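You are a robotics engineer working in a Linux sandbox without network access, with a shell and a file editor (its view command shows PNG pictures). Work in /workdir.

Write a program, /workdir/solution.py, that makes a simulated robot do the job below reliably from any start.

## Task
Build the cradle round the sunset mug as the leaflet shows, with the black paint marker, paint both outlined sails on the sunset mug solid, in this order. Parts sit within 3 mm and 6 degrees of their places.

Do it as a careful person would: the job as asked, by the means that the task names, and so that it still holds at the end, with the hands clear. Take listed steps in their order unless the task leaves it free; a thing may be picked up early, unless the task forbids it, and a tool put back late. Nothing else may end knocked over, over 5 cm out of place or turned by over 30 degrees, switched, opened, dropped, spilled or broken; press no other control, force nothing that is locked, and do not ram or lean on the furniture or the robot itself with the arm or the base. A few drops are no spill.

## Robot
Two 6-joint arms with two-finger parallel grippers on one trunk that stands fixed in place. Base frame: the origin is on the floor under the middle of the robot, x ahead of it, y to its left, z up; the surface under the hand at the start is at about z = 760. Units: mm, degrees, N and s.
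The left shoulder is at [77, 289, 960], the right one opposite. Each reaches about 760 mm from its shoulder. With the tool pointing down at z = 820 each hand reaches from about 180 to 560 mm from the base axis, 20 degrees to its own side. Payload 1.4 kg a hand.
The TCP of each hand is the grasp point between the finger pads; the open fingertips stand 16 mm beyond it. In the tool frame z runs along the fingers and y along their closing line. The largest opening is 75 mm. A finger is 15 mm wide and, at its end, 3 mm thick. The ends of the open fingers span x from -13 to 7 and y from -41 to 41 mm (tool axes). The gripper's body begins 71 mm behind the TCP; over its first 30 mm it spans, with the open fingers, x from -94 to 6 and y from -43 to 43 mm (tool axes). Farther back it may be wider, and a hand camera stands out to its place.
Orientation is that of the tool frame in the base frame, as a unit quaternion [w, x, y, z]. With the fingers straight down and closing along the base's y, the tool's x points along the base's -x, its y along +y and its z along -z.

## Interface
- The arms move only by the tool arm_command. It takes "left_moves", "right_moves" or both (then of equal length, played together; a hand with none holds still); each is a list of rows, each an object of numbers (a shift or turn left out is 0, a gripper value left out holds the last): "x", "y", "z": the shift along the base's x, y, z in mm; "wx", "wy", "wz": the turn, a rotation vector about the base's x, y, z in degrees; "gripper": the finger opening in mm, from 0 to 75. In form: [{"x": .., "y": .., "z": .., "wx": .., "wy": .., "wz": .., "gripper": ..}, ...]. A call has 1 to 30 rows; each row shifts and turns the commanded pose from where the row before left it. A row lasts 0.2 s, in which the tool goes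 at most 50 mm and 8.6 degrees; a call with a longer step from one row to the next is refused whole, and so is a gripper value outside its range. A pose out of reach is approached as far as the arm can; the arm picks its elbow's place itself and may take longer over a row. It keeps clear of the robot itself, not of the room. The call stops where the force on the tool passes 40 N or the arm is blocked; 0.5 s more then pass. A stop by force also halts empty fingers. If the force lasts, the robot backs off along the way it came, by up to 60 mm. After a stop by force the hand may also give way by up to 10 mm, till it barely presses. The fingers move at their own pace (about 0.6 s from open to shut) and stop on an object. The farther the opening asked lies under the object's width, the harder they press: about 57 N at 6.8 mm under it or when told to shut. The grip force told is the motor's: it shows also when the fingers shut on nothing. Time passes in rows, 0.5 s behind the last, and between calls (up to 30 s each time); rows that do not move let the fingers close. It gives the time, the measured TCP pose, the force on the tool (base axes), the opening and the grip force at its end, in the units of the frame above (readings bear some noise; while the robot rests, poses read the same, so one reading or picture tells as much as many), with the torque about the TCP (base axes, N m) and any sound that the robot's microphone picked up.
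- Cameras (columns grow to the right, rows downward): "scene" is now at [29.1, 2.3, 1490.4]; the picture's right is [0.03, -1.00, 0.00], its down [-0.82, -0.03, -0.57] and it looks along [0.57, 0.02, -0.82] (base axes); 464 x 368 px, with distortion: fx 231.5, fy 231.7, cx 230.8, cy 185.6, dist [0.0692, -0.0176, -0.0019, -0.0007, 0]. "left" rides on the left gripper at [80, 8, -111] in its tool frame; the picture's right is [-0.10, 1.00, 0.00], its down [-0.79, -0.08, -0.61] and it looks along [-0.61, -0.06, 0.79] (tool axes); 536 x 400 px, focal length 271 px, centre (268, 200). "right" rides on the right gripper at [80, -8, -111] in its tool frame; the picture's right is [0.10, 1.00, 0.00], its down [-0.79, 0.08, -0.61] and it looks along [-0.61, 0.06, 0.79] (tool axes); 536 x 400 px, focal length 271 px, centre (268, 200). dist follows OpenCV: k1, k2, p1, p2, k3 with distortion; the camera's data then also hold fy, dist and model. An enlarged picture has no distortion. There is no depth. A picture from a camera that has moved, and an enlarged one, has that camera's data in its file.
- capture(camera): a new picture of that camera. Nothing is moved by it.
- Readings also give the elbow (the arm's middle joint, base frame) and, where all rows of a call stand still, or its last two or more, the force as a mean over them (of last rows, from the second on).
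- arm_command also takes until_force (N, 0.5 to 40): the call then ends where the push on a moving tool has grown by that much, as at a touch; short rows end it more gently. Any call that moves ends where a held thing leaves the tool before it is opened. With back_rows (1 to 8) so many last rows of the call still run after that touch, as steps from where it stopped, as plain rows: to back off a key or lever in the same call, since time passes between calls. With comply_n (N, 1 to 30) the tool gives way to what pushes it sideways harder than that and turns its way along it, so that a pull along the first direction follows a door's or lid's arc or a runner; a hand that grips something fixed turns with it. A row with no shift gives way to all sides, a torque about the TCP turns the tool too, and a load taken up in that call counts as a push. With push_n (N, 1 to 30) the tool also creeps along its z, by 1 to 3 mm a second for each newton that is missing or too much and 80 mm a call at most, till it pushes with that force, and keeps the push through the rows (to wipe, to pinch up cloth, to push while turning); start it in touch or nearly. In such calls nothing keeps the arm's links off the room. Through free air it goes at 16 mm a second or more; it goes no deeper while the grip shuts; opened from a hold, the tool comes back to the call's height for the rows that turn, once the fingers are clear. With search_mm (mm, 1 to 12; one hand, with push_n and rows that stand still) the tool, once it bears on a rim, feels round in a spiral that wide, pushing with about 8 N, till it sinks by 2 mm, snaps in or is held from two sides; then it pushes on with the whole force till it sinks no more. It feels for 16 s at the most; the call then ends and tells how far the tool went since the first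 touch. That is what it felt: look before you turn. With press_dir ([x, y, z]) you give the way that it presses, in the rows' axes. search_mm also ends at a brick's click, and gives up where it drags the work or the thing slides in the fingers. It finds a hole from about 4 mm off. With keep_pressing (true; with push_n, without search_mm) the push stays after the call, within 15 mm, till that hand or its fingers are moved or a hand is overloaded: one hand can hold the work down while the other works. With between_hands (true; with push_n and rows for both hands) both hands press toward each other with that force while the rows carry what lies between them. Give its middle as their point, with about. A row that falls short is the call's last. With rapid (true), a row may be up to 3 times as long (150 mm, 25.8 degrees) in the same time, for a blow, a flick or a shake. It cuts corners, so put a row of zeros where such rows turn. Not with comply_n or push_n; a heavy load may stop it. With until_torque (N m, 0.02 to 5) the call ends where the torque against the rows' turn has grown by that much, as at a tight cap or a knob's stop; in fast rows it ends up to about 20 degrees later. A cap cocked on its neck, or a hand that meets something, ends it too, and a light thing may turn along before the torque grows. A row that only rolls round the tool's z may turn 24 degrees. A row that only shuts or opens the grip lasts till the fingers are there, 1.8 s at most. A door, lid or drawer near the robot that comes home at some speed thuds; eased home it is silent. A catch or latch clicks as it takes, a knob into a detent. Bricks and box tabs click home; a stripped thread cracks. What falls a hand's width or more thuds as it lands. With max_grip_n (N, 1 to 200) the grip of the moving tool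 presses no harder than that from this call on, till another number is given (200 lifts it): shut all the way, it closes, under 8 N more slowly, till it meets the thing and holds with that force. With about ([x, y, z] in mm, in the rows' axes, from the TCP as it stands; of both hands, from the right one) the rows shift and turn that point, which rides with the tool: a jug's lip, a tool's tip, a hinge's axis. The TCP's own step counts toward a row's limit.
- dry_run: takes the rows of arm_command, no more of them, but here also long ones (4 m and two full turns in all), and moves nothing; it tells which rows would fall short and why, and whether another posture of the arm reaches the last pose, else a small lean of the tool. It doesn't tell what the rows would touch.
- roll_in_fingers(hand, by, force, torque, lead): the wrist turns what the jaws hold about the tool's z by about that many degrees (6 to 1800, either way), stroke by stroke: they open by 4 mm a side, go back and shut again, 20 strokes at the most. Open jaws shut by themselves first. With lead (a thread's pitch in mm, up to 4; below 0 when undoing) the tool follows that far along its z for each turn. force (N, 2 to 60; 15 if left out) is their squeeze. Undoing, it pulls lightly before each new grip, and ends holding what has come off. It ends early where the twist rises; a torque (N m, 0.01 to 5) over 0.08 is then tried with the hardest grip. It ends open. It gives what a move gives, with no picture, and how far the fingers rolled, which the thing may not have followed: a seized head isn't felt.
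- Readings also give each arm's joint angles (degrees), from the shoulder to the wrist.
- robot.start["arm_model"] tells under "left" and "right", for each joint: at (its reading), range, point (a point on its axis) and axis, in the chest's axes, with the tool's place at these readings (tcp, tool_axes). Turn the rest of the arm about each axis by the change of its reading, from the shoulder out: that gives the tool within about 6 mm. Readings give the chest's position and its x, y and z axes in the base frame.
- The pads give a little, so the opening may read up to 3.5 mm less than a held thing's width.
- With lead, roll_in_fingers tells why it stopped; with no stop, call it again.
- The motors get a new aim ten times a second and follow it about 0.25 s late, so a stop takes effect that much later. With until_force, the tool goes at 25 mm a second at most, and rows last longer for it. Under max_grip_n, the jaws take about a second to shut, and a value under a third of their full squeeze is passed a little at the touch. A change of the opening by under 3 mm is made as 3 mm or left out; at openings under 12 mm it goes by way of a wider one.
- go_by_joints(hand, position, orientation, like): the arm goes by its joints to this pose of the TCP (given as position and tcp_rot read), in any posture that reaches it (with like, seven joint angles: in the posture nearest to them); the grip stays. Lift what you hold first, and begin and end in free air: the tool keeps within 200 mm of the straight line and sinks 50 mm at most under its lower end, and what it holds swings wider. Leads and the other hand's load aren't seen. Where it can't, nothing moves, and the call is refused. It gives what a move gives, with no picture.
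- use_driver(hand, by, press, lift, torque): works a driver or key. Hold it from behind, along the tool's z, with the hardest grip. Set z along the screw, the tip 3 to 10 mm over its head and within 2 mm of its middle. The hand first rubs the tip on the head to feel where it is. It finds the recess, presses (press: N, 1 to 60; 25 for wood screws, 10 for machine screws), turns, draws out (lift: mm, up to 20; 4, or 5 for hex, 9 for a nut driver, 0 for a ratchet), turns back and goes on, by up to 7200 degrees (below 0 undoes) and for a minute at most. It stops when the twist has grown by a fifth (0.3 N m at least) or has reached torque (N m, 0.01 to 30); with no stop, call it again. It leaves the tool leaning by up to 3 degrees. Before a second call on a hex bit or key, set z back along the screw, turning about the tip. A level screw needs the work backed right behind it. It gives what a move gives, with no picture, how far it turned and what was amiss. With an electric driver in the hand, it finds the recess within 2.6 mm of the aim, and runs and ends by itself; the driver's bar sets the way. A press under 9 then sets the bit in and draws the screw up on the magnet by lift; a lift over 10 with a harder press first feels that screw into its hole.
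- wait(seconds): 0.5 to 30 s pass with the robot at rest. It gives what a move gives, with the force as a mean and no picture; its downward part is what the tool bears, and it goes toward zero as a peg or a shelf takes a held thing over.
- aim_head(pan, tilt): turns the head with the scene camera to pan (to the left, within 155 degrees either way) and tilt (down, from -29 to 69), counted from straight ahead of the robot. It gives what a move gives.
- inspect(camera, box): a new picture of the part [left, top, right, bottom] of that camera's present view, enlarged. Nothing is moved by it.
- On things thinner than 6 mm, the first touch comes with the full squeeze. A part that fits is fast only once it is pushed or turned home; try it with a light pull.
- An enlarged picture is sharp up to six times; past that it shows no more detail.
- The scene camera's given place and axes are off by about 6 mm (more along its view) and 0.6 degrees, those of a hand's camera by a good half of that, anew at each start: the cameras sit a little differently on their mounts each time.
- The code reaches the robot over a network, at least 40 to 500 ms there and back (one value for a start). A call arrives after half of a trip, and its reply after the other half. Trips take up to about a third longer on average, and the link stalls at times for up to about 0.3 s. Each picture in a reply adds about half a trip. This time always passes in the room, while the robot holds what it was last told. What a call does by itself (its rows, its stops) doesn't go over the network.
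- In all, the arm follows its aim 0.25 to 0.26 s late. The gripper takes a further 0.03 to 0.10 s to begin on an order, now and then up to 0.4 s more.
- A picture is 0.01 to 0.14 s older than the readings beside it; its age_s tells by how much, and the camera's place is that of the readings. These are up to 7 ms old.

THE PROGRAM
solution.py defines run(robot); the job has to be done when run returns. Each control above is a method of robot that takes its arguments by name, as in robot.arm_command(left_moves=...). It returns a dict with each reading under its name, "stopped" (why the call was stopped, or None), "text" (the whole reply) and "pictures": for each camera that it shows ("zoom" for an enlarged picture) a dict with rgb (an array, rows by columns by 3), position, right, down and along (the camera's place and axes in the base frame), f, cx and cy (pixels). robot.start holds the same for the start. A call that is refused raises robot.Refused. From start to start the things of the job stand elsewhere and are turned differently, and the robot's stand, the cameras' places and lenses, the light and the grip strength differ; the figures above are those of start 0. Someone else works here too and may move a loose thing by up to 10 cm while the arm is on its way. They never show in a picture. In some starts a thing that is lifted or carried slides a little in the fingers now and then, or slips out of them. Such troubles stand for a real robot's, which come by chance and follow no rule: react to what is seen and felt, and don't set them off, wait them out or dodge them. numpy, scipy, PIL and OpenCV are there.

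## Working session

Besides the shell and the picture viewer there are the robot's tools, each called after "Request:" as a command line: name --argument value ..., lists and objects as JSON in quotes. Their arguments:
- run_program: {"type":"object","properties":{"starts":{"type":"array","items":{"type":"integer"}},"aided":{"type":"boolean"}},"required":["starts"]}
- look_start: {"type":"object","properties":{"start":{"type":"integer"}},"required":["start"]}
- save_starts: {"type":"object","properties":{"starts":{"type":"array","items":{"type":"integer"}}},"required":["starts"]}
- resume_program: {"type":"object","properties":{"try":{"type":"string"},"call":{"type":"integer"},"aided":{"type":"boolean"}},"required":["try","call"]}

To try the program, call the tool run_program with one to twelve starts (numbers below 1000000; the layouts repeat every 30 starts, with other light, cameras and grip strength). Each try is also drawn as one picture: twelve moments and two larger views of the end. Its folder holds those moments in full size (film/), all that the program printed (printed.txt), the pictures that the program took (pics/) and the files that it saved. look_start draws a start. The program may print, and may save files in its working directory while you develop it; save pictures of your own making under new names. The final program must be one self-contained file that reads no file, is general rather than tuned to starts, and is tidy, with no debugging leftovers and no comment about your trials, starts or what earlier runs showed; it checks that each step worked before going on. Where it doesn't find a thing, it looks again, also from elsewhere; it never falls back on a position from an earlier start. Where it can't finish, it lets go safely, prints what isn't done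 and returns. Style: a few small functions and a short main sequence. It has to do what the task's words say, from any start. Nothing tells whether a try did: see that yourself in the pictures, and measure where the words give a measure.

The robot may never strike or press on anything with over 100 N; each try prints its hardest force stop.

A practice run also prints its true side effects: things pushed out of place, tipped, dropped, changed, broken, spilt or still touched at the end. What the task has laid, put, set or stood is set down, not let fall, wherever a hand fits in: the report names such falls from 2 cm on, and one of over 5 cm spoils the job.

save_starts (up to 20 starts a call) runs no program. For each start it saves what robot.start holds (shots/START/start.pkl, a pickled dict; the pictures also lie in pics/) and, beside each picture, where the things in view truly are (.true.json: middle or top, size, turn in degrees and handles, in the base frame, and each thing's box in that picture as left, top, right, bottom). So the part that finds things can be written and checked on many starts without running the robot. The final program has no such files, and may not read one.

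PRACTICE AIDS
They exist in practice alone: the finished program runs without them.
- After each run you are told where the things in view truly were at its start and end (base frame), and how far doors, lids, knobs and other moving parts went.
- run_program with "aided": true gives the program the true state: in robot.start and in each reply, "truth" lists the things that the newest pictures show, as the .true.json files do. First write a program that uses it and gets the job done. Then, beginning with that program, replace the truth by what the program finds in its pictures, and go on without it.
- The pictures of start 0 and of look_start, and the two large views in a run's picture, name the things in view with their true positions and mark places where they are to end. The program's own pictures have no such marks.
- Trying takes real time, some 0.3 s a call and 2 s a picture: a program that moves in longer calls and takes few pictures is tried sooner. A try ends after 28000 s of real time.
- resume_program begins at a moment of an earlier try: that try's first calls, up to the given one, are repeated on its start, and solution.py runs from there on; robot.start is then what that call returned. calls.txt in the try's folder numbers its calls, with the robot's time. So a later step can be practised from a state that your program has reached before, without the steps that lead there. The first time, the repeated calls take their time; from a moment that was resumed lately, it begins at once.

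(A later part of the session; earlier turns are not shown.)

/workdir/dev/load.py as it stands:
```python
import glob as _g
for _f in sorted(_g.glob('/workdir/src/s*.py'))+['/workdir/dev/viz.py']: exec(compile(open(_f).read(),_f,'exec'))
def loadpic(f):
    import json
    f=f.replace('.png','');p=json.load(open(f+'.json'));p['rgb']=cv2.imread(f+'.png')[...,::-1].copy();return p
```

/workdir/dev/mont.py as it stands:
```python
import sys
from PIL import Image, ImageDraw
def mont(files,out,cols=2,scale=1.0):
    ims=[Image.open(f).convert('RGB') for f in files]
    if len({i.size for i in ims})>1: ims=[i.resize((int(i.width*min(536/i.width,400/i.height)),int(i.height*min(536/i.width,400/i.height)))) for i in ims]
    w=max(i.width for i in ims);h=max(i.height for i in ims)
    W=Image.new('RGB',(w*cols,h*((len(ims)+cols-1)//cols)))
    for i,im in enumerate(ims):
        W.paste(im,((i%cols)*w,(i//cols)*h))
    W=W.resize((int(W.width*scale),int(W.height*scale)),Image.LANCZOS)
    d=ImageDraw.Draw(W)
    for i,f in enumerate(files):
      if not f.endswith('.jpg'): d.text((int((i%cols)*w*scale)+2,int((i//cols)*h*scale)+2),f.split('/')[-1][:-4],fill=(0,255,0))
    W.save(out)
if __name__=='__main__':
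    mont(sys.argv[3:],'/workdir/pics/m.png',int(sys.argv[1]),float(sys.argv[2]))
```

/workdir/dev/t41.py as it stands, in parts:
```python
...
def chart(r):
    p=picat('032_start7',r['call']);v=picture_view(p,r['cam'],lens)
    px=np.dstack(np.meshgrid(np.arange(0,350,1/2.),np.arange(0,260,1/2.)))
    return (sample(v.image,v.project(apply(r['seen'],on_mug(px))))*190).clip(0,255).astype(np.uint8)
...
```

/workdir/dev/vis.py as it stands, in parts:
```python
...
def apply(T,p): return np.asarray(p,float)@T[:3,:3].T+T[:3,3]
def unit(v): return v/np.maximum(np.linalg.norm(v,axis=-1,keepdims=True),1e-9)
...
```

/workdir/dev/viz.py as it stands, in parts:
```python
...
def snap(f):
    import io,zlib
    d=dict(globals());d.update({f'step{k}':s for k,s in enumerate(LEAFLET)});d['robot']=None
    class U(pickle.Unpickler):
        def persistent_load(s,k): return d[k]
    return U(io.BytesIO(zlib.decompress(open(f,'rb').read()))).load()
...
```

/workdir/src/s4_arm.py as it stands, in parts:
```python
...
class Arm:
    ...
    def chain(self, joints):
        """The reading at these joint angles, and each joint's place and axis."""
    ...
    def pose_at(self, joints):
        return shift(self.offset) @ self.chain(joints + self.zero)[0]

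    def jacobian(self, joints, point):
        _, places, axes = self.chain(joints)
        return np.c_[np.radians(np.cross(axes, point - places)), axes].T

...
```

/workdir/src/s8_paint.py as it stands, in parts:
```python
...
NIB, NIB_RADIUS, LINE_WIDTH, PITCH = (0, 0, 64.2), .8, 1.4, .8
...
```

Request:
run_program --starts '[31,39,43,46]'

```text
start 31: the program ran to its end; ended at 2956 s after 1979 calls; force stops 0; side effects: none; picture: runs/040_start31/film.png
truly, at the start (base frame, mm): vee block middle [471.0, 106.0, 792.0], turned -91.0 degrees; vee block middle [523.0, 106.0, 792.0], turned -91.0 degrees; stop peg middle [496.0, 28.0, 802.0], turned -91.0 degrees; stop peg middle [496.0, -16.0, 802.0], turned -91.0 degrees; stop peg middle [496.0, -60.0, 802.0], turned -91.0 degrees; hand rest middle [429.0, 163.0, 793.0], turned 14.0 degrees; cork pad middle [574.0, 219.0, 773.0], turned -15.0 degrees; sunset mug middle [640.0, -165.0, 792.0], turned -83.0 degrees; black paint marker middle [527.0, -244.0, 766.0], turned 139.0 degrees; hair dryer middle [603.0, 405.0, 789.0], turned -152.0 degrees; small ware board middle [497.0, 88.0, 770.0], turned -91.0 degrees; hair dryer switch middle [648.0, 396.0, 805.0], slid to -0.0 (shut 0.0, open 16.0); cradle base middle [625.0, -355.0, 771.0], turned -90.0 degrees
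truly, at the end (base frame, mm): vee block middle [407.0, -276.0, 795.0], turned 178.0 degrees; vee block middle [405.0, -336.0, 795.0], turned 178.0 degrees; stop peg middle [403.0, -364.0, 805.0], turned -169.0 degrees; stop peg middle [407.0, -250.0, 805.0], turned 80.0 degrees; stop peg middle [348.0, -336.0, 805.0], turned -120.0 degrees; hand rest middle [475.0, -320.0, 806.0], turned -2.0 degrees; cork pad middle [475.0, -320.0, 842.0], turned 178.0 degrees; sunset mug middle [385.0, -308.0, 844.0], turned -2.0 degrees; black paint marker middle [330.0, -520.0, 766.0], turned 151.0 degrees; cap of the black marker middle [528.0, -563.0, 766.0], turned -69.0 degrees; cradle base middle [413.0, -307.0, 771.0], turned -2.0 degrees; test tile middle [530.0, -690.0, 763.0], turned -82.0 degrees
truly, parts that move: hair dryer switch slides from 0 (shut) to 16 (open) mm: -0 at the start, -0 to -0 on the way, -0 at the end; wheel head turns from 0 (shut) to 360 (open) degrees: -0 at the start, -0 to -0 on the way, -0 at the end; nib of the black marker slides from 0 (shut) to 3 (open) mm: -0 at the start, -0 to 1.1 on the way, -0 at the end
Trying again: the black paint marker is not seen where it should be
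Trying again: no clear way for the left hand
The cradle is built and both sails are painted solid.
clock 2953.1 calls 1979

start 39: the program ran to its end; ended at 2211 s after 1515 calls; force stops 0; side effects: none; picture: runs/040_start39/film.png
truly, at the start (base frame, mm): vee block middle [426.0, 159.0, 792.0], turned -89.0 degrees; vee block middle [478.0, 160.0, 792.0], turned -89.0 degrees; stop peg middle [454.0, 82.0, 802.0], turned -89.0 degrees; stop peg middle [454.0, 38.0, 802.0], turned -89.0 degrees; stop peg middle [455.0, -6.0, 802.0], turned -89.0 degrees; hand rest middle [374.0, 249.0, 793.0], turned 29.0 degrees; cork pad middle [449.0, 295.0, 781.0], turned -89.0 degrees; sunset mug middle [590.0, -115.0, 792.0], turned -83.0 degrees; black paint marker middle [434.0, -165.0, 766.0], turned 164.0 degrees; hair dryer middle [553.0, 455.0, 789.0], turned -152.0 degrees; hair dryer switch middle [598.0, 446.0, 805.0], slid to -0.0 (shut 0.0, open 16.0); small ware board middle [452.0, 142.0, 770.0], turned -89.0 degrees; cradle base middle [575.0, -305.0, 771.0], turned -90.0 degrees
truly, at the end (base frame, mm): vee block middle [389.0, -259.0, 795.0], turned -178.0 degrees; vee block middle [391.0, -319.0, 795.0], turned 2.0 degrees; stop peg middle [391.0, -346.0, 805.0], turned 180.0 degrees; stop peg middle [387.0, -232.0, 805.0], turned -148.0 degrees; stop peg middle [333.0, -322.0, 805.0], turned 176.0 degrees; hand rest middle [460.0, -298.0, 806.0], turned 2.0 degrees; cork pad middle [459.0, -298.0, 842.0], turned 2.0 degrees; sunset mug middle [369.0, -290.0, 844.0], turned 2.0 degrees; black paint marker middle [337.0, -503.0, 766.0], turned -31.0 degrees; test tile middle [480.0, -640.0, 763.0], turned -82.0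 degrees; hair dryer middle [553.0, 455.0, 789.0], turned -152.0 degrees; cradle base middle [397.0, -289.0, 771.0], turned 2.0 degrees; sponge middle [460.0, -800.0, 776.0]; cap of the black marker middle [567.0, -456.0, 766.0], turned -44.0 degrees; hair dryer switch middle [598.0, 446.0, 805.0], slid to -0.0 (shut 0.0, open 16.0)
truly, parts that move: hair dryer switch slides from 0 (shut) to 16 (open) mm: -0 at the start, -0 to -0 on the way, -0 at the end; wheel head turns from 0 (shut) to 360 (open) degrees: -0 at the start, -0 to -0 on the way, -0 at the end; nib of the black marker slides from 0 (shut) to 3 (open) mm: -0 at the start, -0 to 0.2 on the way, -0 at the end
Trying again: the left arm stopped in row 8 (left hand): the held thing left the tool; the commanded pose is now the measured one
The cradle is built and both sails are painted solid.
clock 2208.9 calls 1515

start 43: the program ran to its end; ended at 1860 s after 1280 calls; force stops 0; side effects: none; picture: runs/040_start43/film.png
truly, at the start (base frame, mm): vee block middle [417.0, 148.0, 792.0], turned -88.0 degrees; vee block middle [468.0, 150.0, 792.0], turned -88.0 degrees; stop peg middle [445.0, 71.0, 802.0], turned -88.0 degrees; stop peg middle [447.0, 27.0, 802.0], turned -88.0 degrees; stop peg middle [449.0, -17.0, 802.0], turned -88.0 degrees; hand rest middle [440.0, 226.0, 803.0], turned -88.0 degrees; cork pad middle [391.0, 298.0, 781.0], turned 4.0 degrees; sunset mug middle [590.0, -115.0, 792.0], turned -83.0 degrees; black paint marker middle [446.0, -178.0, 766.0], turned 156.0 degrees; small ware board middle [443.0, 131.0, 770.0], turned -88.0 degrees; hair dryer middle [553.0, 455.0, 789.0], turned -152.0 degrees; hair dryer switch middle [598.0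, 446.0, 805.0], slid to -0.0 (shut 0.0, open 16.0); cradle base middle [575.0, -305.0, 771.0], turned -90.0 degrees
truly, at the end (base frame, mm): vee block middle [398.0, -250.0, 795.0], turned -177.0 degrees; vee block middle [401.0, -310.0, 795.0], turned 3.0 degrees; stop peg middle [401.0, -338.0, 805.0], turned -105.0 degrees; stop peg middle [395.0, -224.0, 805.0], turned 64.0 degrees; hand rest middle [470.0, -289.0, 806.0], turned 2.0 degrees; cork pad middle [469.0, -289.0, 842.0], turned 2.0 degrees; sunset mug middle [378.0, -282.0, 844.0], turned 3.0 degrees; black paint marker middle [332.0, -477.0, 766.0], turned 150.0 degrees; test tile middle [480.0, -640.0, 763.0], turned -82.0 degrees; cap of the black marker middle [537.0, -484.0, 766.0], turned -52.0 degrees; cradle base middle [406.0, -280.0, 771.0], turned 3.0 degrees; sponge middle [460.0, -800.0, 776.0]; hair dryer middle [553.0, 455.0, 789.0], turned -152.0 degrees
truly, parts that move: hair dryer switch slides from 0 (shut) to 16 (open) mm: -0 at the start, -0 to -0 on the way, -0 at the end; wheel head turns from 0 (shut) to 360 (open) degrees: -0 at the start, -0 to -0 on the way, -0 at the end; nib of the black marker slides from 0 (shut) to 3 (open) mm: -0 at the start, -0 to 0.6 on the way, -0 at the end
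The cradle is built and both sails are painted solid.
clock 1857.7 calls 1280

start 46: the program ran to its end; ended at 2688 s after 1574 calls; force stops 0; side effects: none; picture: runs/040_start46/film.png
truly, at the start (base frame, mm): vee block middle [469.0, 138.0, 792.0], turned -90.0 degrees; vee block middle [521.0, 138.0, 792.0], turned -90.0 degrees; stop peg middle [495.0, 60.0, 802.0], turned -90.0 degrees; stop peg middle [495.0, 16.0, 802.0], turned -90.0 degrees; stop peg middle [495.0, -28.0, 802.0], turned -90.0 degrees; hand rest middle [495.0, 215.0, 803.0], turned -90.0 degrees; cork pad middle [559.0, 307.0, 772.0], turned 48.0 degrees; sunset mug middle [640.0, -115.0, 792.0], turned -83.0 degrees; black paint marker middle [532.0, -157.0, 766.0], turned 159.0 degrees; small ware board middle [495.0, 120.0, 770.0], turned -90.0 degrees; hair dryer middle [603.0, 455.0, 789.0], turned -152.0 degrees; cradle base middle [625.0, -305.0, 771.0], turned -90.0 degrees; hair dryer switch middle [648.0, 446.0, 805.0], slid to -0.0 (shut 0.0, open 16.0)
truly, at the end (base frame, mm): vee block middle [407.0, -272.0, 795.0], turned 179.0 degrees; vee block middle [406.0, -332.0, 795.0], turned -1.0 degrees; stop peg middle [405.0, -360.0, 805.0], turned -175.0 degrees; stop peg middle [407.0, -246.0, 805.0], turned 1.0 degrees; stop peg middle [348.0, -333.0, 805.0], turned -101.0 degrees; hand rest middle [476.0, -316.0, 806.0], turned -1.0 degrees; cork pad middle [476.0, -316.0, 842.0], turned -1.0 degrees; sunset mug middle [386.0, -303.0, 844.0], turned -1.0 degrees; black paint marker middle [344.0, -515.0, 766.0], turned -30.0 degrees; cradle base middle [413.0, -303.0, 771.0], turned -1.0 degrees; test tile middle [530.0, -640.0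, 763.0], turned -82.0 degrees; sponge middle [510.0, -800.0, 776.0]
truly, parts that move: hair dryer switch slides from 0 (shut) to 16 (open) mm: -0 at the start, -0 to -0 on the way, -0 at the end; wheel head turns from 0 (shut) to 360 (open) degrees: -0 at the start, -0 to -0 on the way, -0 at the end; nib of the black marker slides from 0 (shut) to 3 (open) mm: -0 at the start, -0 to 0.6 on the way, -0 at the end
Trying again: the black paint marker is not seen where it should be
Trying again: the fingers missed the black paint marker
The cradle is built and both sails are painted solid.
clock 2684.8 calls 1574
```

```bash
cd /workdir/dev; cat pl; cat > fin <<'E'
#!/bin/bash
# fin run : last chart of each start + paint log digest
fs=""
for d in /workdir/runs/$1_*; do f=$(ls $d/v*chart.jpg 2>/dev/null | tail -1); fs="$fs $f"; echo "$(basename $d): $(grep -E ' bare|landed|SETBACK' $d/log.txt | sed -E 's/^([0-9]+) [0-9]+s +/\1 /; s/ slip.*//; s/ lag.*//; s/landed/L/; s/bare/B/; s/depth/d/; s/SETBACK the/!!/' | cut -c1-50 | tr '\n' ';')"; done
python3 /workdir/dev/mont.py ${2:-2} ${3:-.8} $fs
E
chmod +x fin; ./fin 040
```

```text
#!/bin/bash
# paint log + traces: pl run start
d=$(printf ../runs/%03d_start%d $1 $2)
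grep -E "outline|bare|SETBACK|landed|Error" $d/log.txt | cut -c1-80 | sed 's/landed //; s/depth /d/; s/bare //' | awk '{printf "%s | ", $0}'; echo
python3 t43.py 2 $(ls $d | grep chart.jpg | cut -c2-5 | awk -v r=$1/$2 'NR>=2&&NR<=4{print r ":" p+0 ":" $1+0} {p=$1} END{print r ":" p+0 ":" p+0}') && echo ok
040_start31: 23 !! black paint marker is not seen where it shou;554 SETBACK no clear way for the left hand;675 L [0.6 -0.1] d -0.59;884 B [0.715, 0.999];894 L [-0.7 -0.2] d -0.17;1413 B [0.014, 0.997];1429 L [0.5 -0.2] d 0.46;1836 B [0.012, 0.029];1860 L [0.3 0.3] d -0.32;1959 B [0.014, 0.0];
040_start39: 409 !! left arm stopped in row 8 (left hand): the ;593 L [-0.5 -1.4] d -0.44;736 B [0.668, 0.999];746 L [-0.2 -0.3] d -0.14;1058 !! wrist cannot swing the nib that far;1065 B [0.131, 0.999];1073 L [0.1 -0.7] d -0.29;1290 B [0.117, 0.002];1312 L [-1.2 -0.7] d -1.21;1419 B [0.053, 0.0];1427 L [0.5 0.8] d -0.76;1496 B [0.002, 0.0];
040_start43: 541 L [-0.3 -1.3] d -1.29;644 B [0.715, 0.999];656 L [1.2 0.3] d -0.49;1019 B [0.014, 0.971];1039 L [0. 0.8] d -0.33;1260 B [0.012, 0.024];
040_start46: 735 !! black paint marker is not seen where it sho;755 !! fingers missed the black paint marker;794 L [0.8 0.1] d -0.16;887 B [0.759, 0.999];895 L [1.2 0.6] d 0.24;1172 B [0.038, 0.99];1184 L [0.2 1.5] d 0.62;1459 B [0.038, 0.003];1471 L [0.3 0.3] d -0.05;1556 B [0.021, 0.002];
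```

View /workdir/pics/m.png

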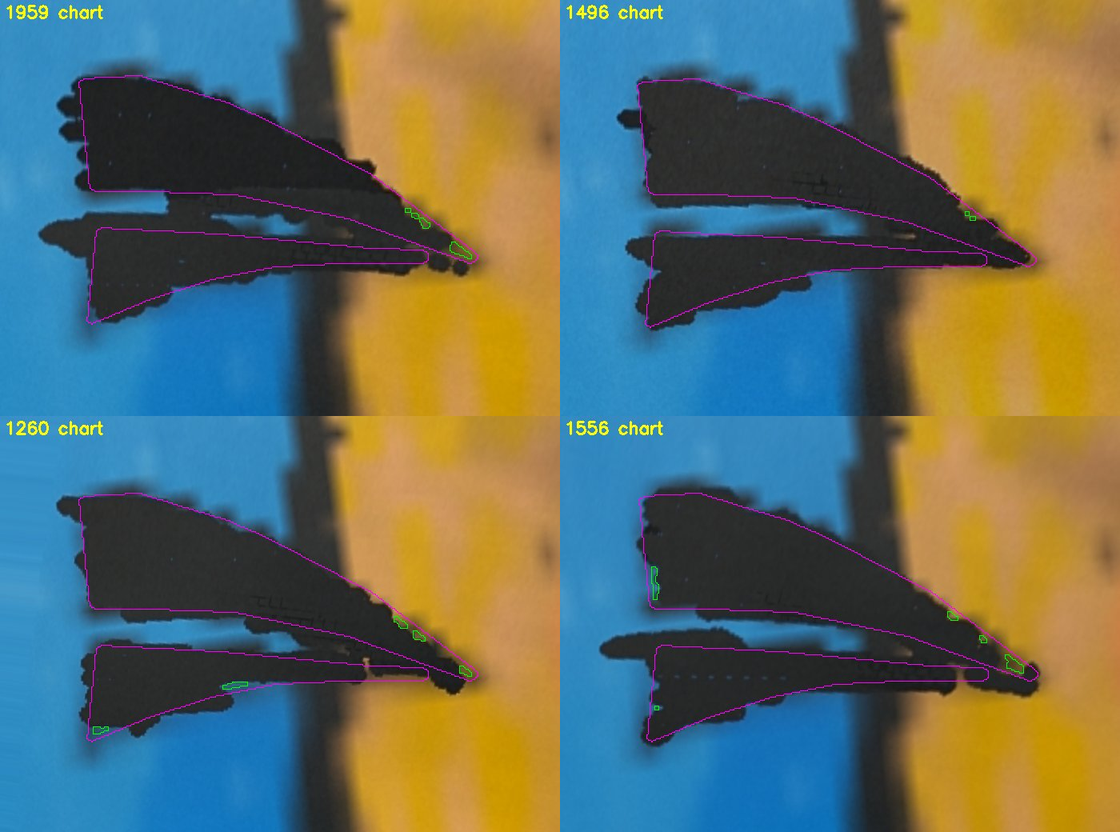

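```bash
cd /workdir/dev; cat t43.py t46.py; ls ../runs/040_start46/pics | wc -l; python3 t43.py 2 40/46:1184:1459 40/31:1429:1836 40/39:746:1065 40/31:894:1413
```

```text
from load import *
import pickle,glob,sys
ims=[]
for a in sys.argv[2:]:
    r,c0,c1=a.split(':'); r='%03d_start%s'%(int(r.split('/')[0]),r.split('/')[1]); c0,c1=int(c0),int(c1)
    rec=pickle.load(open(f'../runs/{r}/rec.pkl','rb'))
    im=cv2.imread(f'../runs/{r}/v{c1:04d}_chart.jpg'); last=None
    for r in rec:
        if not c0<r['call']<c1: continue
        n=r['nib']; p=(np.array([n[2],41*np.arctan2(n[0],n[1])])-CHART)*20
        p=tuple(p.astype(int).tolist())
        if r['down']:
            cv2.circle(im,p,2 if last else 5,(255,255,255),-1)
            if last: cv2.line(im,last,p,(255,255,255),1)
            last=p
        else: last=None; cv2.circle(im,p,2,(0,0,255),-1)
    ims.append(im)
n=int(sys.argv[1]); ims+=[0*ims[0]]*(-len(ims)%n)
cv2.imwrite('../pics/m.png',np.vstack([np.hstack(ims[k:k+n]) for k in range(0,len(ims),n)]))
from load import *
import pickle,sys
for a in sys.argv[1:]:
    r,c0,c1=a.split(':'); r='%03d_start%s'%(int(r.split('/')[0]),r.split('/')[1]); c0,c1=int(c0),int(c1)
    rec=pickle.load(open(f'../runs/{r}/rec.pkl','rb')); print(a); q0=None
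    for r in rec:
        if not c0<=r['call']<=c1: continue
        n=r['nib']
        if q0 is None: q0=r['q']
        print(r['call'],'D' if r['down'] else '-','%.1f %.1f'%(n[2],41*np.arctan2(n[0],n[1])),'d%.1f'%(r['depth'] if r['down'] else r['drop']),'|',' '.join('%.1f'%x for x in r['q']-q0), *(['|',' '.join('%.1f'%x for x in r['command']-r['q'])] if 'command' in r else []))
1494
```

View /workdir/pics/m.png

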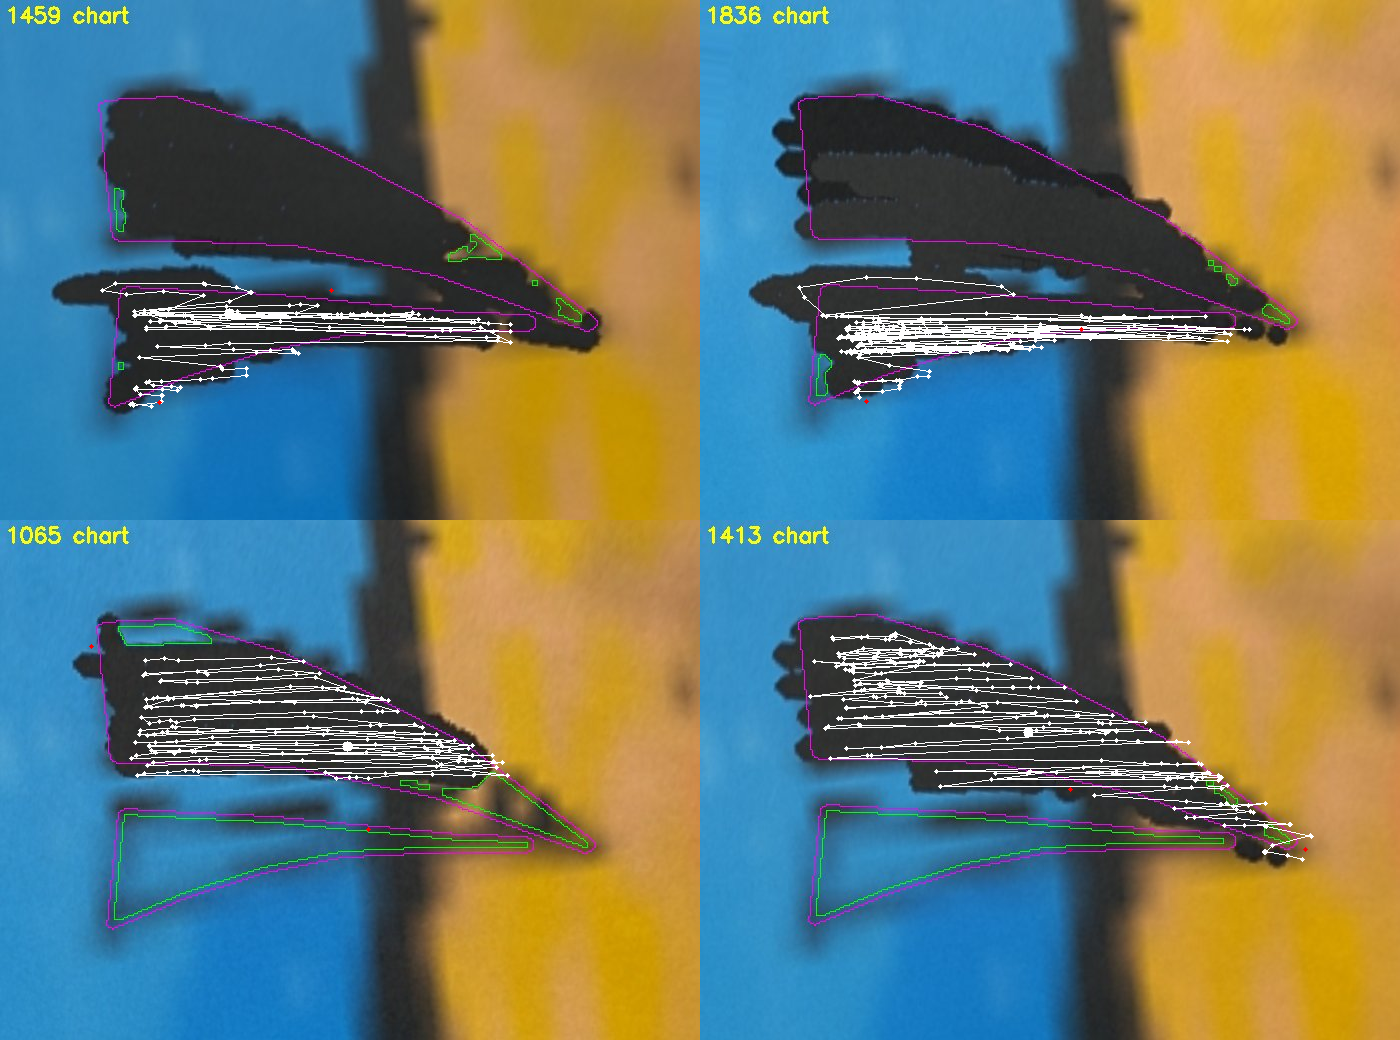

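```bash
cd /workdir/dev; python3 t46.py 40/46:1184:1300 | cut -c1-80 | tail -42; python3 t46.py 40/31:1429:1600 | cut -d'|' -f1 | tr '\n' ';'
```

```text
1218 D -17.7 1.3 d0.3 | -0.6 -0.1 -0.1 0.5 0.8 -0.5 | -0.9 -0.6 0.7 1.0 0.5 -0.4
1220 D -17.7 1.4 d0.5 | -0.6 -0.1 -0.1 0.4 0.7 -0.5 | -1.0 -0.6 0.6 1.1 0.6 -0.4
1222 D -18.7 1.4 d0.6 | -0.6 -0.0 -0.1 0.3 0.6 -0.4 | -1.0 -0.7 0.6 1.1 0.7 -0.5
1224 D -18.7 1.5 d0.4 | -0.7 -0.0 -0.1 0.4 0.9 -0.4 | -0.9 -0.7 0.7 1.0 1.1 -0.5
1226 D -3.9 1.5 d0.2 | 1.9 -0.2 -0.0 0.5 1.0 -0.5 | -0.3 -0.5 0.6 0.9 1.0 -0.4
1228 D -3.5 1.5 d0.2 | 2.0 -0.2 -0.0 0.5 0.9 -0.4 | -0.1 -0.5 0.6 1.0 1.1 -0.5
1230 D -1.3 1.6 d0.4 | 2.4 -0.2 -0.0 0.4 0.8 -0.4 | -0.3 -0.5 0.6 1.1 1.2 -0.5
1232 D -0.5 1.6 d0.3 | 2.6 -0.2 0.1 0.4 0.7 -0.5 | -0.3 -0.5 0.5 1.0 1.3 -0.5
1234 D -12.0 1.1 d0.2 | -0.1 -0.2 -0.1 0.4 1.4 -0.6 | -0.9 -0.5 0.7 1.0 0.6 -0.4
1236 D -15.6 1.3 d-0.2 | -0.8 -0.2 -0.1 0.4 1.7 -0.5 | -0.9 -0.5 0.6 1.1 0.3 -0.
1238 D -16.2 1.1 d0.0 | -1.1 -0.1 -0.1 0.4 1.9 -0.7 | -0.8 -0.6 0.7 1.0 0.1 -0.3
1240 D -16.3 1.1 d0.0 | -1.1 -0.1 -0.1 0.4 1.9 -0.7 | -0.9 -0.6 0.7 1.0 0.1 -0.3
1242 D -18.0 1.1 d0.4 | -1.2 -0.1 -0.2 0.6 1.7 -0.5 | -0.9 -0.6 0.8 0.9 0.3 -0.4
1244 D -18.5 1.1 d0.2 | -1.5 -0.1 -0.2 0.5 2.1 -0.5 | -0.6 -0.6 0.8 1.1 0.6 -0.5
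1246 D -8.9 0.7 d0.3 | 0.4 -0.3 -0.1 0.4 2.1 -0.6 | 0.2 -0.4 0.6 1.1 0.7 -0.3
1248 D -5.7 0.7 d0.2 | 1.0 -0.2 -0.1 0.4 2.0 -0.7 | -0.0 -0.5 0.6 1.0 0.8 -0.2
1250 D -5.7 0.8 d0.3 | 1.0 -0.2 -0.1 0.4 2.0 -0.7 | 0.1 -0.5 0.6 1.0 0.8 -0.2
1252 D -5.1 0.7 d0.3 | 1.2 -0.2 -0.1 0.4 1.8 -0.6 | -0.0 -0.5 0.7 1.1 0.9 -0.4
1254 D -9.4 0.9 d-0.0 | -0.3 -0.2 -0.1 0.4 2.5 -0.6 | -1.0 -0.5 0.7 1.0 0.3 -0.3
1256 D -14.6 0.9 d-0.1 | -1.3 -0.2 -0.1 0.4 2.7 -0.7 | -1.1 -0.5 0.7 1.0 0.1 -0.
1258 D -19.2 0.8 d0.3 | -2.0 -0.1 -0.1 0.2 2.5 -0.7 | -0.8 -0.6 0.7 1.2 0.3 -0.3
1260 D -19.3 0.8 d0.2 | -1.9 -0.1 -0.2 0.3 2.5 -0.6 | -0.9 -0.6 0.8 0.9 1.0 -0.3
1262 D -11.2 0.7 d0.2 | -0.2 -0.1 -0.2 0.3 2.4 -0.5 | -0.3 -0.6 0.7 1.1 1.2 -0.4
1264 D -9.1 0.7 d0.2 | 0.2 -0.2 -0.1 0.3 2.3 -0.6 | -0.1 -0.5 0.7 1.0 1.3 -0.3
1266 D -7.4 0.7 d0.2 | 0.4 -0.2 -0.1 0.4 2.3 -0.7 | -0.1 -0.5 0.7 1.0 1.2 -0.2
1268 D -5.5 0.8 d0.2 | 0.8 -0.2 -0.1 0.3 2.3 -0.6 | -0.4 -0.5 0.6 1.1 1.2 -0.3
1270 D -4.8 1.0 d0.0 | 0.8 -0.2 -0.1 0.4 2.4 -0.5 | -0.3 -0.5 0.7 0.9 1.1 -0.4
1272 D -4.4 0.9 d0.1 | 1.0 -0.2 -0.1 0.3 2.3 -0.6 | -0.1 -0.5 0.6 1.1 1.3 -0.3
1274 D -3.6 1.0 d0.1 | 1.1 -0.1 -0.2 0.5 2.3 -0.7 | -0.1 -0.6 0.7 0.8 1.3 -0.3
1276 D -2.1 1.0 d0.1 | 1.4 -0.2 -0.1 0.4 2.3 -0.6 | -0.1 -0.5 0.7 1.1 1.2 -0.4
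1278 D -7.1 1.0 d-0.4 | -0.6 -0.2 -0.1 0.1 3.6 -0.6 | -1.1 -0.5 0.7 1.3 -0.0 -0.
1280 D -18.2 0.7 d0.1 | -2.4 -0.2 -0.1 0.2 3.5 -0.6 | -0.8 -0.5 0.7 1.0 0.1 -0.4
1282 D -18.8 0.6 d0.1 | -2.4 -0.2 -0.1 0.2 3.5 -0.6 | -0.9 -0.5 0.7 1.0 0.9 -0.4
1284 D -14.1 0.6 d0.0 | -1.3 -0.2 -0.1 0.1 3.4 -0.7 | 0.0 -0.5 0.6 1.0 1.0 -0.2
1286 D -8.5 0.7 d0.2 | -0.1 -0.3 -0.1 0.2 2.9 -0.4 | -0.5 -0.4 0.7 1.0 1.4 -0.6
1288 D -8.3 0.7 d0.0 | -0.2 -0.2 -0.2 0.4 3.2 -0.5 | -0.3 -0.5 0.8 0.8 1.2 -0.5
1290 D -7.6 0.7 d0.2 | -0.0 -0.2 -0.1 0.2 3.0 -0.5 | -0.2 -0.5 0.7 1.2 1.3 -0.5
1292 D -7.6 0.7 d0.2 | -0.0 -0.2 -0.1 0.2 3.0 -0.5 | -0.1 -0.5 0.7 1.0 1.3 -0.5
1294 D -6.8 0.7 d0.1 | 0.1 -0.2 -0.1 0.2 3.1 -0.5 | -0.1 -0.5 0.7 1.1 1.2 -0.5
1296 D -5.4 0.6 d0.1 | 0.3 -0.2 -0.1 0.2 3.0 -0.5 | -0.3 -0.5 0.7 1.0 1.4 -0.5
1298 D -8.9 0.9 d-0.6 | -1.2 -0.1 -0.1 0.2 4.0 -0.6 | -1.2 -0.6 0.7 1.1 0.4 -0.4
1300 D -16.4 0.9 d-0.5 | -2.7 -0.2 -0.1 0.1 4.4 -0.6 | -0.9 -0.5 0.7 1.1 -0.1 -0
40/31:1429:1600;1429 D -15.9 2.1 d0.5 ;1431 D -15.5 2.3 d0.2 ;1433 D -12.1 2.3 d0.3 ;1435 D -10.3 2.2 d0.5 ;1437 D -10.4 2.3 d0.4 ;1439 D -9.3 2.3 d0.2 ;1441 D -15.4 2.5 d0.1 ;1443 D -17.1 2.5 d-0.1 ;1445 D -17.2 2.5 d0.1 ;1447 D -17.7 2.5 d0.0 ;1449 D -17.6 2.5 d-0.1 ;1451 D -11.6 2.4 d-0.0 ;1453 D -11.6 2.4 d-0.1 ;1455 D -11.5 2.4 d-0.0 ;1457 D -11.4 2.4 d0.1 ;1459 D -10.1 2.4 d0.3 ;1461 D -14.2 2.5 d0.0 ;1463 D -16.4 2.6 d-0.1 ;1465 D -17.1 2.6 d-0.0 ;1467 D -18.0 2.7 d-0.2 ;1469 D -18.3 2.5 d-0.4 ;1471 D -13.1 2.1 d0.0 ;1473 D -10.0 2.1 d-0.2 ;1475 D -9.2 2.0 d-0.2 ;1477 D -8.3 2.0 d-0.1 ;1479 D -12.3 1.5 d-0.2 ;1481 D -13.8 1.6 d-0.2 ;1483 D -17.8 1.7 d-0.2 ;1485 D -17.8 1.8 d-0.2 ;1487 D -2.5 1.8 d-0.2 ;1489 D -1.6 1.8 d-0.1 ;1491 D 0.4 2.1 d-0.3 ;1493 D -12.8 1.8 d-0.2 ;1495 D -18.4 2.0 d-0.2 ;1497 D -18.4 2.0 d-0.3 ;1499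 D -10.6 1.7 d-0.1 ;1501 D -1.0 1.9 d-0.3 ;1503 D -9.0 1.2 d-0.1 ;1505 D -15.9 1.2 d0.0 ;1507 D -16.8 1.3 d-0.0 ;1509 D -18.5 1.3 d-0.1 ;1511 D -18.6 1.5 d-0.4 ;1513 D -1.7 1.3 d-0.0 ;1515 D -1.0 1.4 d-0.0 ;1517 D -0.8 1.5 d-0.1 ;1519 D -0.8 1.5 d-0.2 ;1521 D -0.7 1.5 d-0.2 ;1523 D 1.5 1.5 d-0.0 ;1525 D -12.5 1.5 d-0.1 ;1527 D -15.9 1.7 d-0.3 ;1529 D -17.3 1.7 d-0.1 ;1531 D -18.6 1.8 d-0.3 ;1533 D -18.7 1.9 d-0.4 ;1535 D -3.3 1.8 d-0.2 ;1537 D -12.4 1.5 d-0.0 ;1539 D -14.5 1.6 d-0.3 ;1541 D -19.0 1.9 d-0.3 ;1543 D -19.0 1.9 d-0.5 ;1545 D -2.6 1.9 d-0.3 ;1547 D -11.6 1.7 d-0.1 ;1549 D -16.0 1.8 d-0.1 ;1551 D -16.0 1.9 d-0.3 ;1553 D -17.4 2.2 d-0.4 ;1555 D -18.1 2.3 d-0.3 ;1557 D -18.1 2.3 d-0.4 ;1559 D -14.2 2.3 d-0.1 ;1561 D -9.5 2.5 d-0.1 ;1563 D -10.5 2.2 d-0.2 ;1565 D -16.8 2.5 d-0.3 ;1567 D -18.5 2.5 d-0.3 ;1569 D -18.9 2.6 d-0.5 ;1571 D -14.3 2.5 d-0.4 ;1573 D -11.0 2.5 d-0.3 ;1575 D -11.0 2.5 d-0.2 ;1577 D -8.9 2.4 d-0.0 ;1579 D -12.4 2.5 d-0.4 ;1581 D -16.4 2.6 d-0.5 ;1583 D -16.9 2.6 d-0.5 ;1585 D -17.5 2.6 d-0.5 ;1587 D -18.4 2.7 d-0.5 ;1589 D -18.7 2.6 d-0.4 ;1591 D -13.7 2.4 d-0.3 ;1593 D -10.6 2.5 d-0.2 ;1595 D -12.0 2.2 d-0.5 ;1597 D -17.9 2.2 d-0.5 ;1599 D -18.0 2.2 d-0.5 ;
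```

```bash
cd /workdir/dev; python3 t46.py 40/46:1172:1186 40/31:1413:1431 40/39:736:748 40/43:1019:1040 | cut -c1-90; grep -h poise ../runs/040_*/log.txt | cut -d']' -f1 | awk '{$2="";printf "%s; ",$0}' | sed 's/poise //g'; cat t47.py
```

```text
40/46:1172:1186
1173 - -7.5 2.7 d5.4 | 0.0 0.0 0.0 0.0 0.0 0.0 | -0.8 -0.7 0.3 -0.0 0.7 -1.1
1176 - -16.8 2.8 d4.7 | -1.4 -0.4 0.9 -0.6 -0.3 -0.1 | -0.7 -0.9 0.3 0.1 0.8 -0.9
1178 - -15.5 2.1 d1.4 | -1.4 -0.4 0.8 2.6 -0.1 -0.2 | -0.6 -0.9 0.4 0.3 0.6 -0.8
1180 - -15.5 1.6 d1.1 | -1.4 -0.3 0.8 2.7 -0.3 -0.0 | -1.1 -1.0 0.4 0.1 0.8 -1.0
1182 - -16.2 1.6 d1.1 | -1.7 -0.3 0.9 2.6 -0.3 -0.3 | -0.9 -1.0 0.4 0.2 0.7 -0.7
1184 D -16.7 0.7 d0.6 | -1.8 -0.4 0.9 3.5 -0.2 -0.1 | -0.8 -0.7 0.6 1.3 0.6 -0.9
1186 D -14.5 0.7 d0.6 | -1.0 -0.4 0.9 3.6 -0.3 -0.2 | -0.4 -0.7 0.6 0.9 0.8 -0.8
40/31:1413:1431
1414 - -7.4 -1.6 d4.1 | 0.0 0.0 0.0 0.0 0.0 0.0 | 0.1 -0.7 -0.6 0.9 0.4 0.4
1417 - -18.5 0.3 d4.3 | -2.0 -0.6 0.4 0.2 0.7 -0.5 | 0.3 -1.0 -0.3 0.9 0.2 0.6
1419 - -18.6 1.1 d2.1 | -2.1 -0.7 0.5 2.4 0.7 -0.4 | 0.4 -0.9 -0.5 1.6 0.2 0.5
1421 - -20.7 1.7 d2.0 | -1.9 -0.8 0.5 2.6 0.1 -0.3 | 0.2 -0.8 -0.5 1.4 0.3 0.4
1423 - -19.7 1.4 d1.9 | -1.7 -0.7 0.6 2.4 0.2 -0.4 | 0.6 -0.9 -0.5 1.5 0.2 0.5
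1425 - -17.6 1.4 d1.9 | -1.4 -0.8 0.6 2.5 0.1 -0.4 | 0.4 -0.9 -0.6 1.5 0.2 0.5
1427 - -16.7 1.5 d2.0 | -1.1 -0.7 0.5 2.4 -0.0 -0.2 | 0.3 -1.0 -0.5 1.5 0.4 0.3
1429 D -15.9 2.1 d0.5 | -1.1 -1.0 0.8 4.4 -0.0 -0.3 | 0.3 -0.4 -0.6 1.8 0.4 0.4
1431 D -15.5 2.3 d0.2 | -0.9 -0.9 0.8 4.5 0.0 -0.6 | 0.6 -0.5 -0.5 1.8 0.3 0.7
40/39:736:748
737 - -6.5 -3.9 d4.0 | 0.0 0.0 0.0 0.0 0.0 0.0 | -1.5 0.8 -0.7 -0.0 1.1 -0.5
740 - -9.7 -5.3 d4.4 | -0.9 0.6 -0.5 -0.2 0.4 -0.5 | -1.2 0.6 -0.6 0.2 1.0 -0.3
742 - -10.3 -3.9 d1.6 | -0.8 0.6 -0.6 3.0 0.4 -0.5 | -1.2 0.6 -0.6 0.0 1.0 -0.2
744 - -9.3 -4.2 d1.3 | -0.7 0.7 -0.6 3.3 0.6 -0.4 | -0.9 0.6 -0.5 -0.2 0.8 -0.4
746 D -9.0 -4.0 d-0.1 | -0.4 0.6 -0.6 4.8 0.2 -0.4 | -1.2 0.9 -0.2 0.8 1.2 -0.4
748 D -8.6 -3.7 d-0.5 | -0.3 0.5 -0.5 4.8 0.4 -0.4 | -0.8 1.0 -0.3 1.1 1.1 -0.4
40/43:1019:1040
1020 - -7.4 -1.0 d4.0 | 0.0 0.0 0.0 0.0 0.0 0.0 | -0.4 -0.4 0.6 -1.2 0.4 -0.3
1023 - -19.5 4.0 d5.0 | -1.8 -1.2 0.7 -0.3 0.0 -0.1 | -0.2 -0.1 0.8 -1.0 0.4 -0.2
1025 - -20.2 5.3 d1.8 | -1.7 -1.1 0.7 3.1 -0.1 -0.0 | -0.3 -0.2 0.7 -0.6 0.5 -0.3
1027 - -15.7 3.8 d1.4 | -1.5 -1.1 0.7 3.1 0.9 0.1 | -0.5 -0.2 0.7 -0.7 1.0 -0.4
1029 - -11.4 2.2 d1.0 | -1.7 -1.1 0.7 3.2 2.2 -0.2 | -0.3 -0.2 0.7 -0.8 0.7 -0.1
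1031 - -10.6 1.9 d0.9 | -1.8 -1.1 0.7 3.2 2.2 0.1 | -0.8 -0.2 0.7 -0.8 0.7 -0.4
1033 - -12.6 1.9 d0.9 | -2.2 -1.1 0.7 3.1 2.2 0.0 | -0.8 -0.2 0.7 -0.7 0.7 -0.3
1035 - -14.6 1.8 d0.9 | -2.6 -1.2 0.7 3.3 2.3 -0.1 | -0.8 -0.2 0.7 -0.9 0.6 -0.2
1037 - -15.9 1.8 d0.9 | -2.8 -1.1 0.7 3.2 2.3 -0.0 | -0.7 -0.2 0.7 -0.7 0.6 -0.3
1039 D -16.8 1.3 d-0.3 | -3.0 -1.0 0.7 4.0 2.4 -0.2 | -0.5 -0.0 0.9 -0.0 0.5 -0.1
664  [-0.2 0.6 0.5 -1.1 -0.2 -0.2; 669  [0.1 -0.3 0.3 -0.2 -0.1 -0.1; 881  [0.3 0.4 -0. -0.2 -0.4 0.; 886  [0.1 0.1 -0.1 0.6 -0.1 -0.1; 1410  [0.3 -0. 0.2 0.2 -0.6 0.1; 1415  [-0.2 0.1 0.1 -0.1 -0. -0.3; 1833  [0.5 -0.4 -0.3 0.4 -0.6 0.4; 1838  [0.5 -0.1 0.1 -0. -0.7 0.1; 1956  [-0.1 -0.3 0.3 0.2 -0.3 0.1; 568  [-0.2 0.3 0.3 -1.1 0.5 -0.5; 573  [0. -0.1 0.1 0.1 -0.2 -0.1; 733  [0.3 -0.2 0.2 -0.2 -0.1 -0.; 738  [-0.4 0.1 0.1 -0.2 0.3 -0.3; 1062  [0.6 -0.6 -0.3 0.8 -0.7 0.4; 1067  [-0.1 0.4 -0. 0. -0.2 0.1; 1287  [0.1 -0.2 -0. -0.1 -0.3 0.1; 1292  [-0. -0. 0.1 0. -0. -0.1; 1416  [0.2 -0.1 -0. 0.2 -0.4 0.2; 1421  [-0. 0.1 0.1 0.1 0. 0.2; 1493  [0. 0.2 0.3 -0.5 0.2 0.3; 530  [-0. 0.3 0.3 -0.1 -0.3 0.1; 535  [0.1 -0. 0.1 0.3 -0.1 -0.; 641  [-0.3 -0.1 0.2 0.7 0.2 -0.2; 646  [0.2 -0.1 0.3 -0.1 -0.2 -0.1; 1016  [0.1 -0.2 -0. 0.7 0.3 0.; 1021  [-0.4 -0.1 -0.2 0.5 0.2 -0.1; 1257  [0.8 0.2 0.2 -0.3 -0.6 0.5; 783  [-0.3 0.2 0.1 -0.1 0.2 -0.3; 788  [0. 0. 0. 0.2 -0.2 -0.2; 884  [0.4 -0.1 0.5 -0.1 -0.3 0.5; 889  [0.1 -0. 0. -0.1 -0. 0.2; 1169  [-0.1 -0.3 -0.2 0.8 0.2 0.2; 1174  [-0. 0.2 -0.2 0.5 -0.2 -0.1; 1456  [-0.4 -0.1 -0.3 0.4 0.6 -0.4; 1461  [0.2 -0.1 0. -0.1 -0. 0.2; 1553  [-0.1 0.1 0.1 -0.1 0.2 0.1; from load import *
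import pickle
for r,c in (('035_start1',2499),('035_start19',1900)):
    rec=pickle.load(open(f'../runs/{r}/rec.pkl','rb')); x=[x for x in rec if x['call']<=c][-1]
    arm=Arm.__new__(Arm); arm.shoulder=np.array([60,-300,960]); arm.offset=np.zeros(3); arm.zero=np.zeros(6)
    nib=apply(x['held'],NIB)
    for lean,roll,sw in [(38,95,-8.5),(38,90,-13),(42,90,-13),(46,90,-13),(42,80,13),(38,80,13)]:
        p=apply(x['seen'],on_mug((120,100))); n=unit(apply(x['seen'],on_mug((120,100),1))-p)
        T=pointing(p,arm.bearing(p),lean,roll)@turn('y',sw-np.degrees(np.arctan2(nib[0]+44,nib[2]+166.3)))@shift(-nib)
        q=arm.joints(T); m=arm.jacobian(q,p)[:3]; g=m-np.outer(m[:,3],n@m)/(n@m[:,3]); out=unit((p-arm.shoulder)*(1,1,0))
        cam=apply(T,(80,-8,-111))
        print(r[4:],lean,roll,sw,'q',q.round(),'radial',(out@g).round(1),'side',(np.cross(Z,out)@g).round(1)[[0,4,5]],'el marker %.0f cam %.0f'%(np.degrees(np.arcsin(-n@(T@x['held'])[:3,2])),np.degrees(np.arcsin(n@unit(cam-p)))))
print(n,x['seen'][:3,2])
```

```bash
cd /workdir/dev; cat > t50.py <<'E'
from load import *
import pickle,glob,sys
for d in sorted(glob.glob(f'../runs/{sys.argv[1]}_*')):
    rec=pickle.load(open(d+'/rec.pkl','rb'));arms,b,_,_=snap([f for f in sorted(glob.glob(d+'/snap*.pkl'))][-1]);arm=arms[1]
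    segs=[];cur=[]
    for r in rec:
        if r['down']: cur.append(r)
        elif cur: segs.append(cur);cur=[]
    print(d[8:],'zero',arm.zero.round(1))
    for s in segs:
        if len(s)<40: continue
        Q=np.array([r['q'] for r in s]);N=np.array([r['nib'] for r in s]);W=np.c_[N[:,2],41*np.arctan2(N[:,0],N[:,1])]
        def gain(x):
            p=apply(x['seen'],x['nib']);n=unit(x['seen'][:3,:3]@(x['nib']*(1,1,0)));out=[]
            for z in (0,1):
                T=arm.chain(x['q']+z*arm.zero)[0] if z else arm.pose_at(x['q'])
                m=arm.jacobian(x['q']+z*arm.zero,apply(T@x['held'],NIB))[:3];g=m-np.outer(m[:,3],n@m)/(n@m[:,3]);out.append((unit((p-arm.shoulder)*(1,1,0))@g)[4])
            return np.array(out)
        o=np.argsort(Q[:,4]);bins=np.array_split(o,5)
        print(' ',s[0]['call'],'q5',np.array([Q[k,4].mean() for k in bins]).round(1),'w',np.array([W[k,1].mean() for k in bins]).round(1),'gain',gain(s[o[0]]),gain(s[o[-1]]))
E
python3 t50.py 040
```

```text
040_start31 zero [-0.1 -0.1 -0.4 -0.9  0.9  5.5]
  675 q5 [0.7 1.4 1.8 2.2 2.5] w [-5.6 -5.9 -6.2 -6.5 -6.9] gain [1.36 1.27] [1.2  1.11]
  894 q5 [-2.2  0.4  2.4  4.2  5.9] w [-0.7 -3.5 -5.6 -7.2 -8.5] gain [2.2  2.04] [0.89 0.82]
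  1429 q5 [0.9 3.1 4.9 6.2 7.5] w [2.1 2.1 3.  1.6 0.8] gain [1.81 1.66] [1.02 0.92]
  1860 q5 [1.4 1.9 2.6 2.7 2.9] w [4.7 3.5 2.3 1.9 2. ] gain [2.05 1.87] [1.67 1.52]
040_start39 zero [ 0.9 -0.   0.1  2.7 -1.1 -0.7]
  593 q5 [1.9 3.  3.9 4.8 5.5] w [-4.3 -5.  -5.5 -6.1 -7. ] gain [1.28 1.41] [0.95 1.07]
  746 q5 [ 3.7  5.9  8.5 11.2 15.5] w [-2.7 -3.5 -4.3 -5.6 -7. ] gain [1.26 1.4 ] [0.29 0.4 ]
  1073 q5 [3.1 3.7 4.4 5.3 6.2] w [3.9 3.9 2.9 2.2 1.1] gain [1.65 1.81] [1.15 1.29]
  1312 q5 [1.5 2.3 3.3 4.4 5.2] w [ 0.4 -0.7 -1.9 -3.2 -4. ] gain [1.52 1.68] [1.1  1.23]
040_start43 zero [ 0.5  0.1 -0.5  0.6 -1.7  1.9]
  541 q5 [4.5 4.9 5.6 6.4 7.1] w [-4.4 -4.6 -5.2 -6.1 -6.7] gain [1.23 1.31] [0.98 1.05]
  656 q5 [ 2.3  4.6  6.2  8.3 10.1] w [-0.3 -3.4 -5.2 -7.3 -8.8] gain [1.8  1.91] [0.71 0.77]
  1039 q5 [4.5 6.1 7.1 7.5 8.3] w [ 3.5  1.9  0.7  0.4 -0.2] gain [1.73 1.83] [1.12 1.2 ]
040_start46 zero [ 0.   0.4 -0.6 -3.1 -3.3  0. ]
  794 q5 [5.3 6.3 7.2 7.4 7.6] w [-4.9 -5.9 -6.5 -6.5 -6.8] gain [1.16 1.38] [0.92 1.12]
  895 q5 [ 3.8  5.5  7.6  9.2 11.1] w [ 0.2 -2.8 -5.3 -6.9 -9. ] gain [1.66 1.91] [0.61 0.81]
  1184 q5 [ 7.3  8.1  9.2 10.2 11.8] w [2.8 3.  1.8 1.  0.1] gain [1.22 1.49] [0.77 1.01]
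  1471 q5 [4.8 5.5 6.5 7.5 8. ] w [-1.7 -2.7 -3.7 -4.5 -4.8] gain [1.35 1.6 ] [1.   1.21]
```

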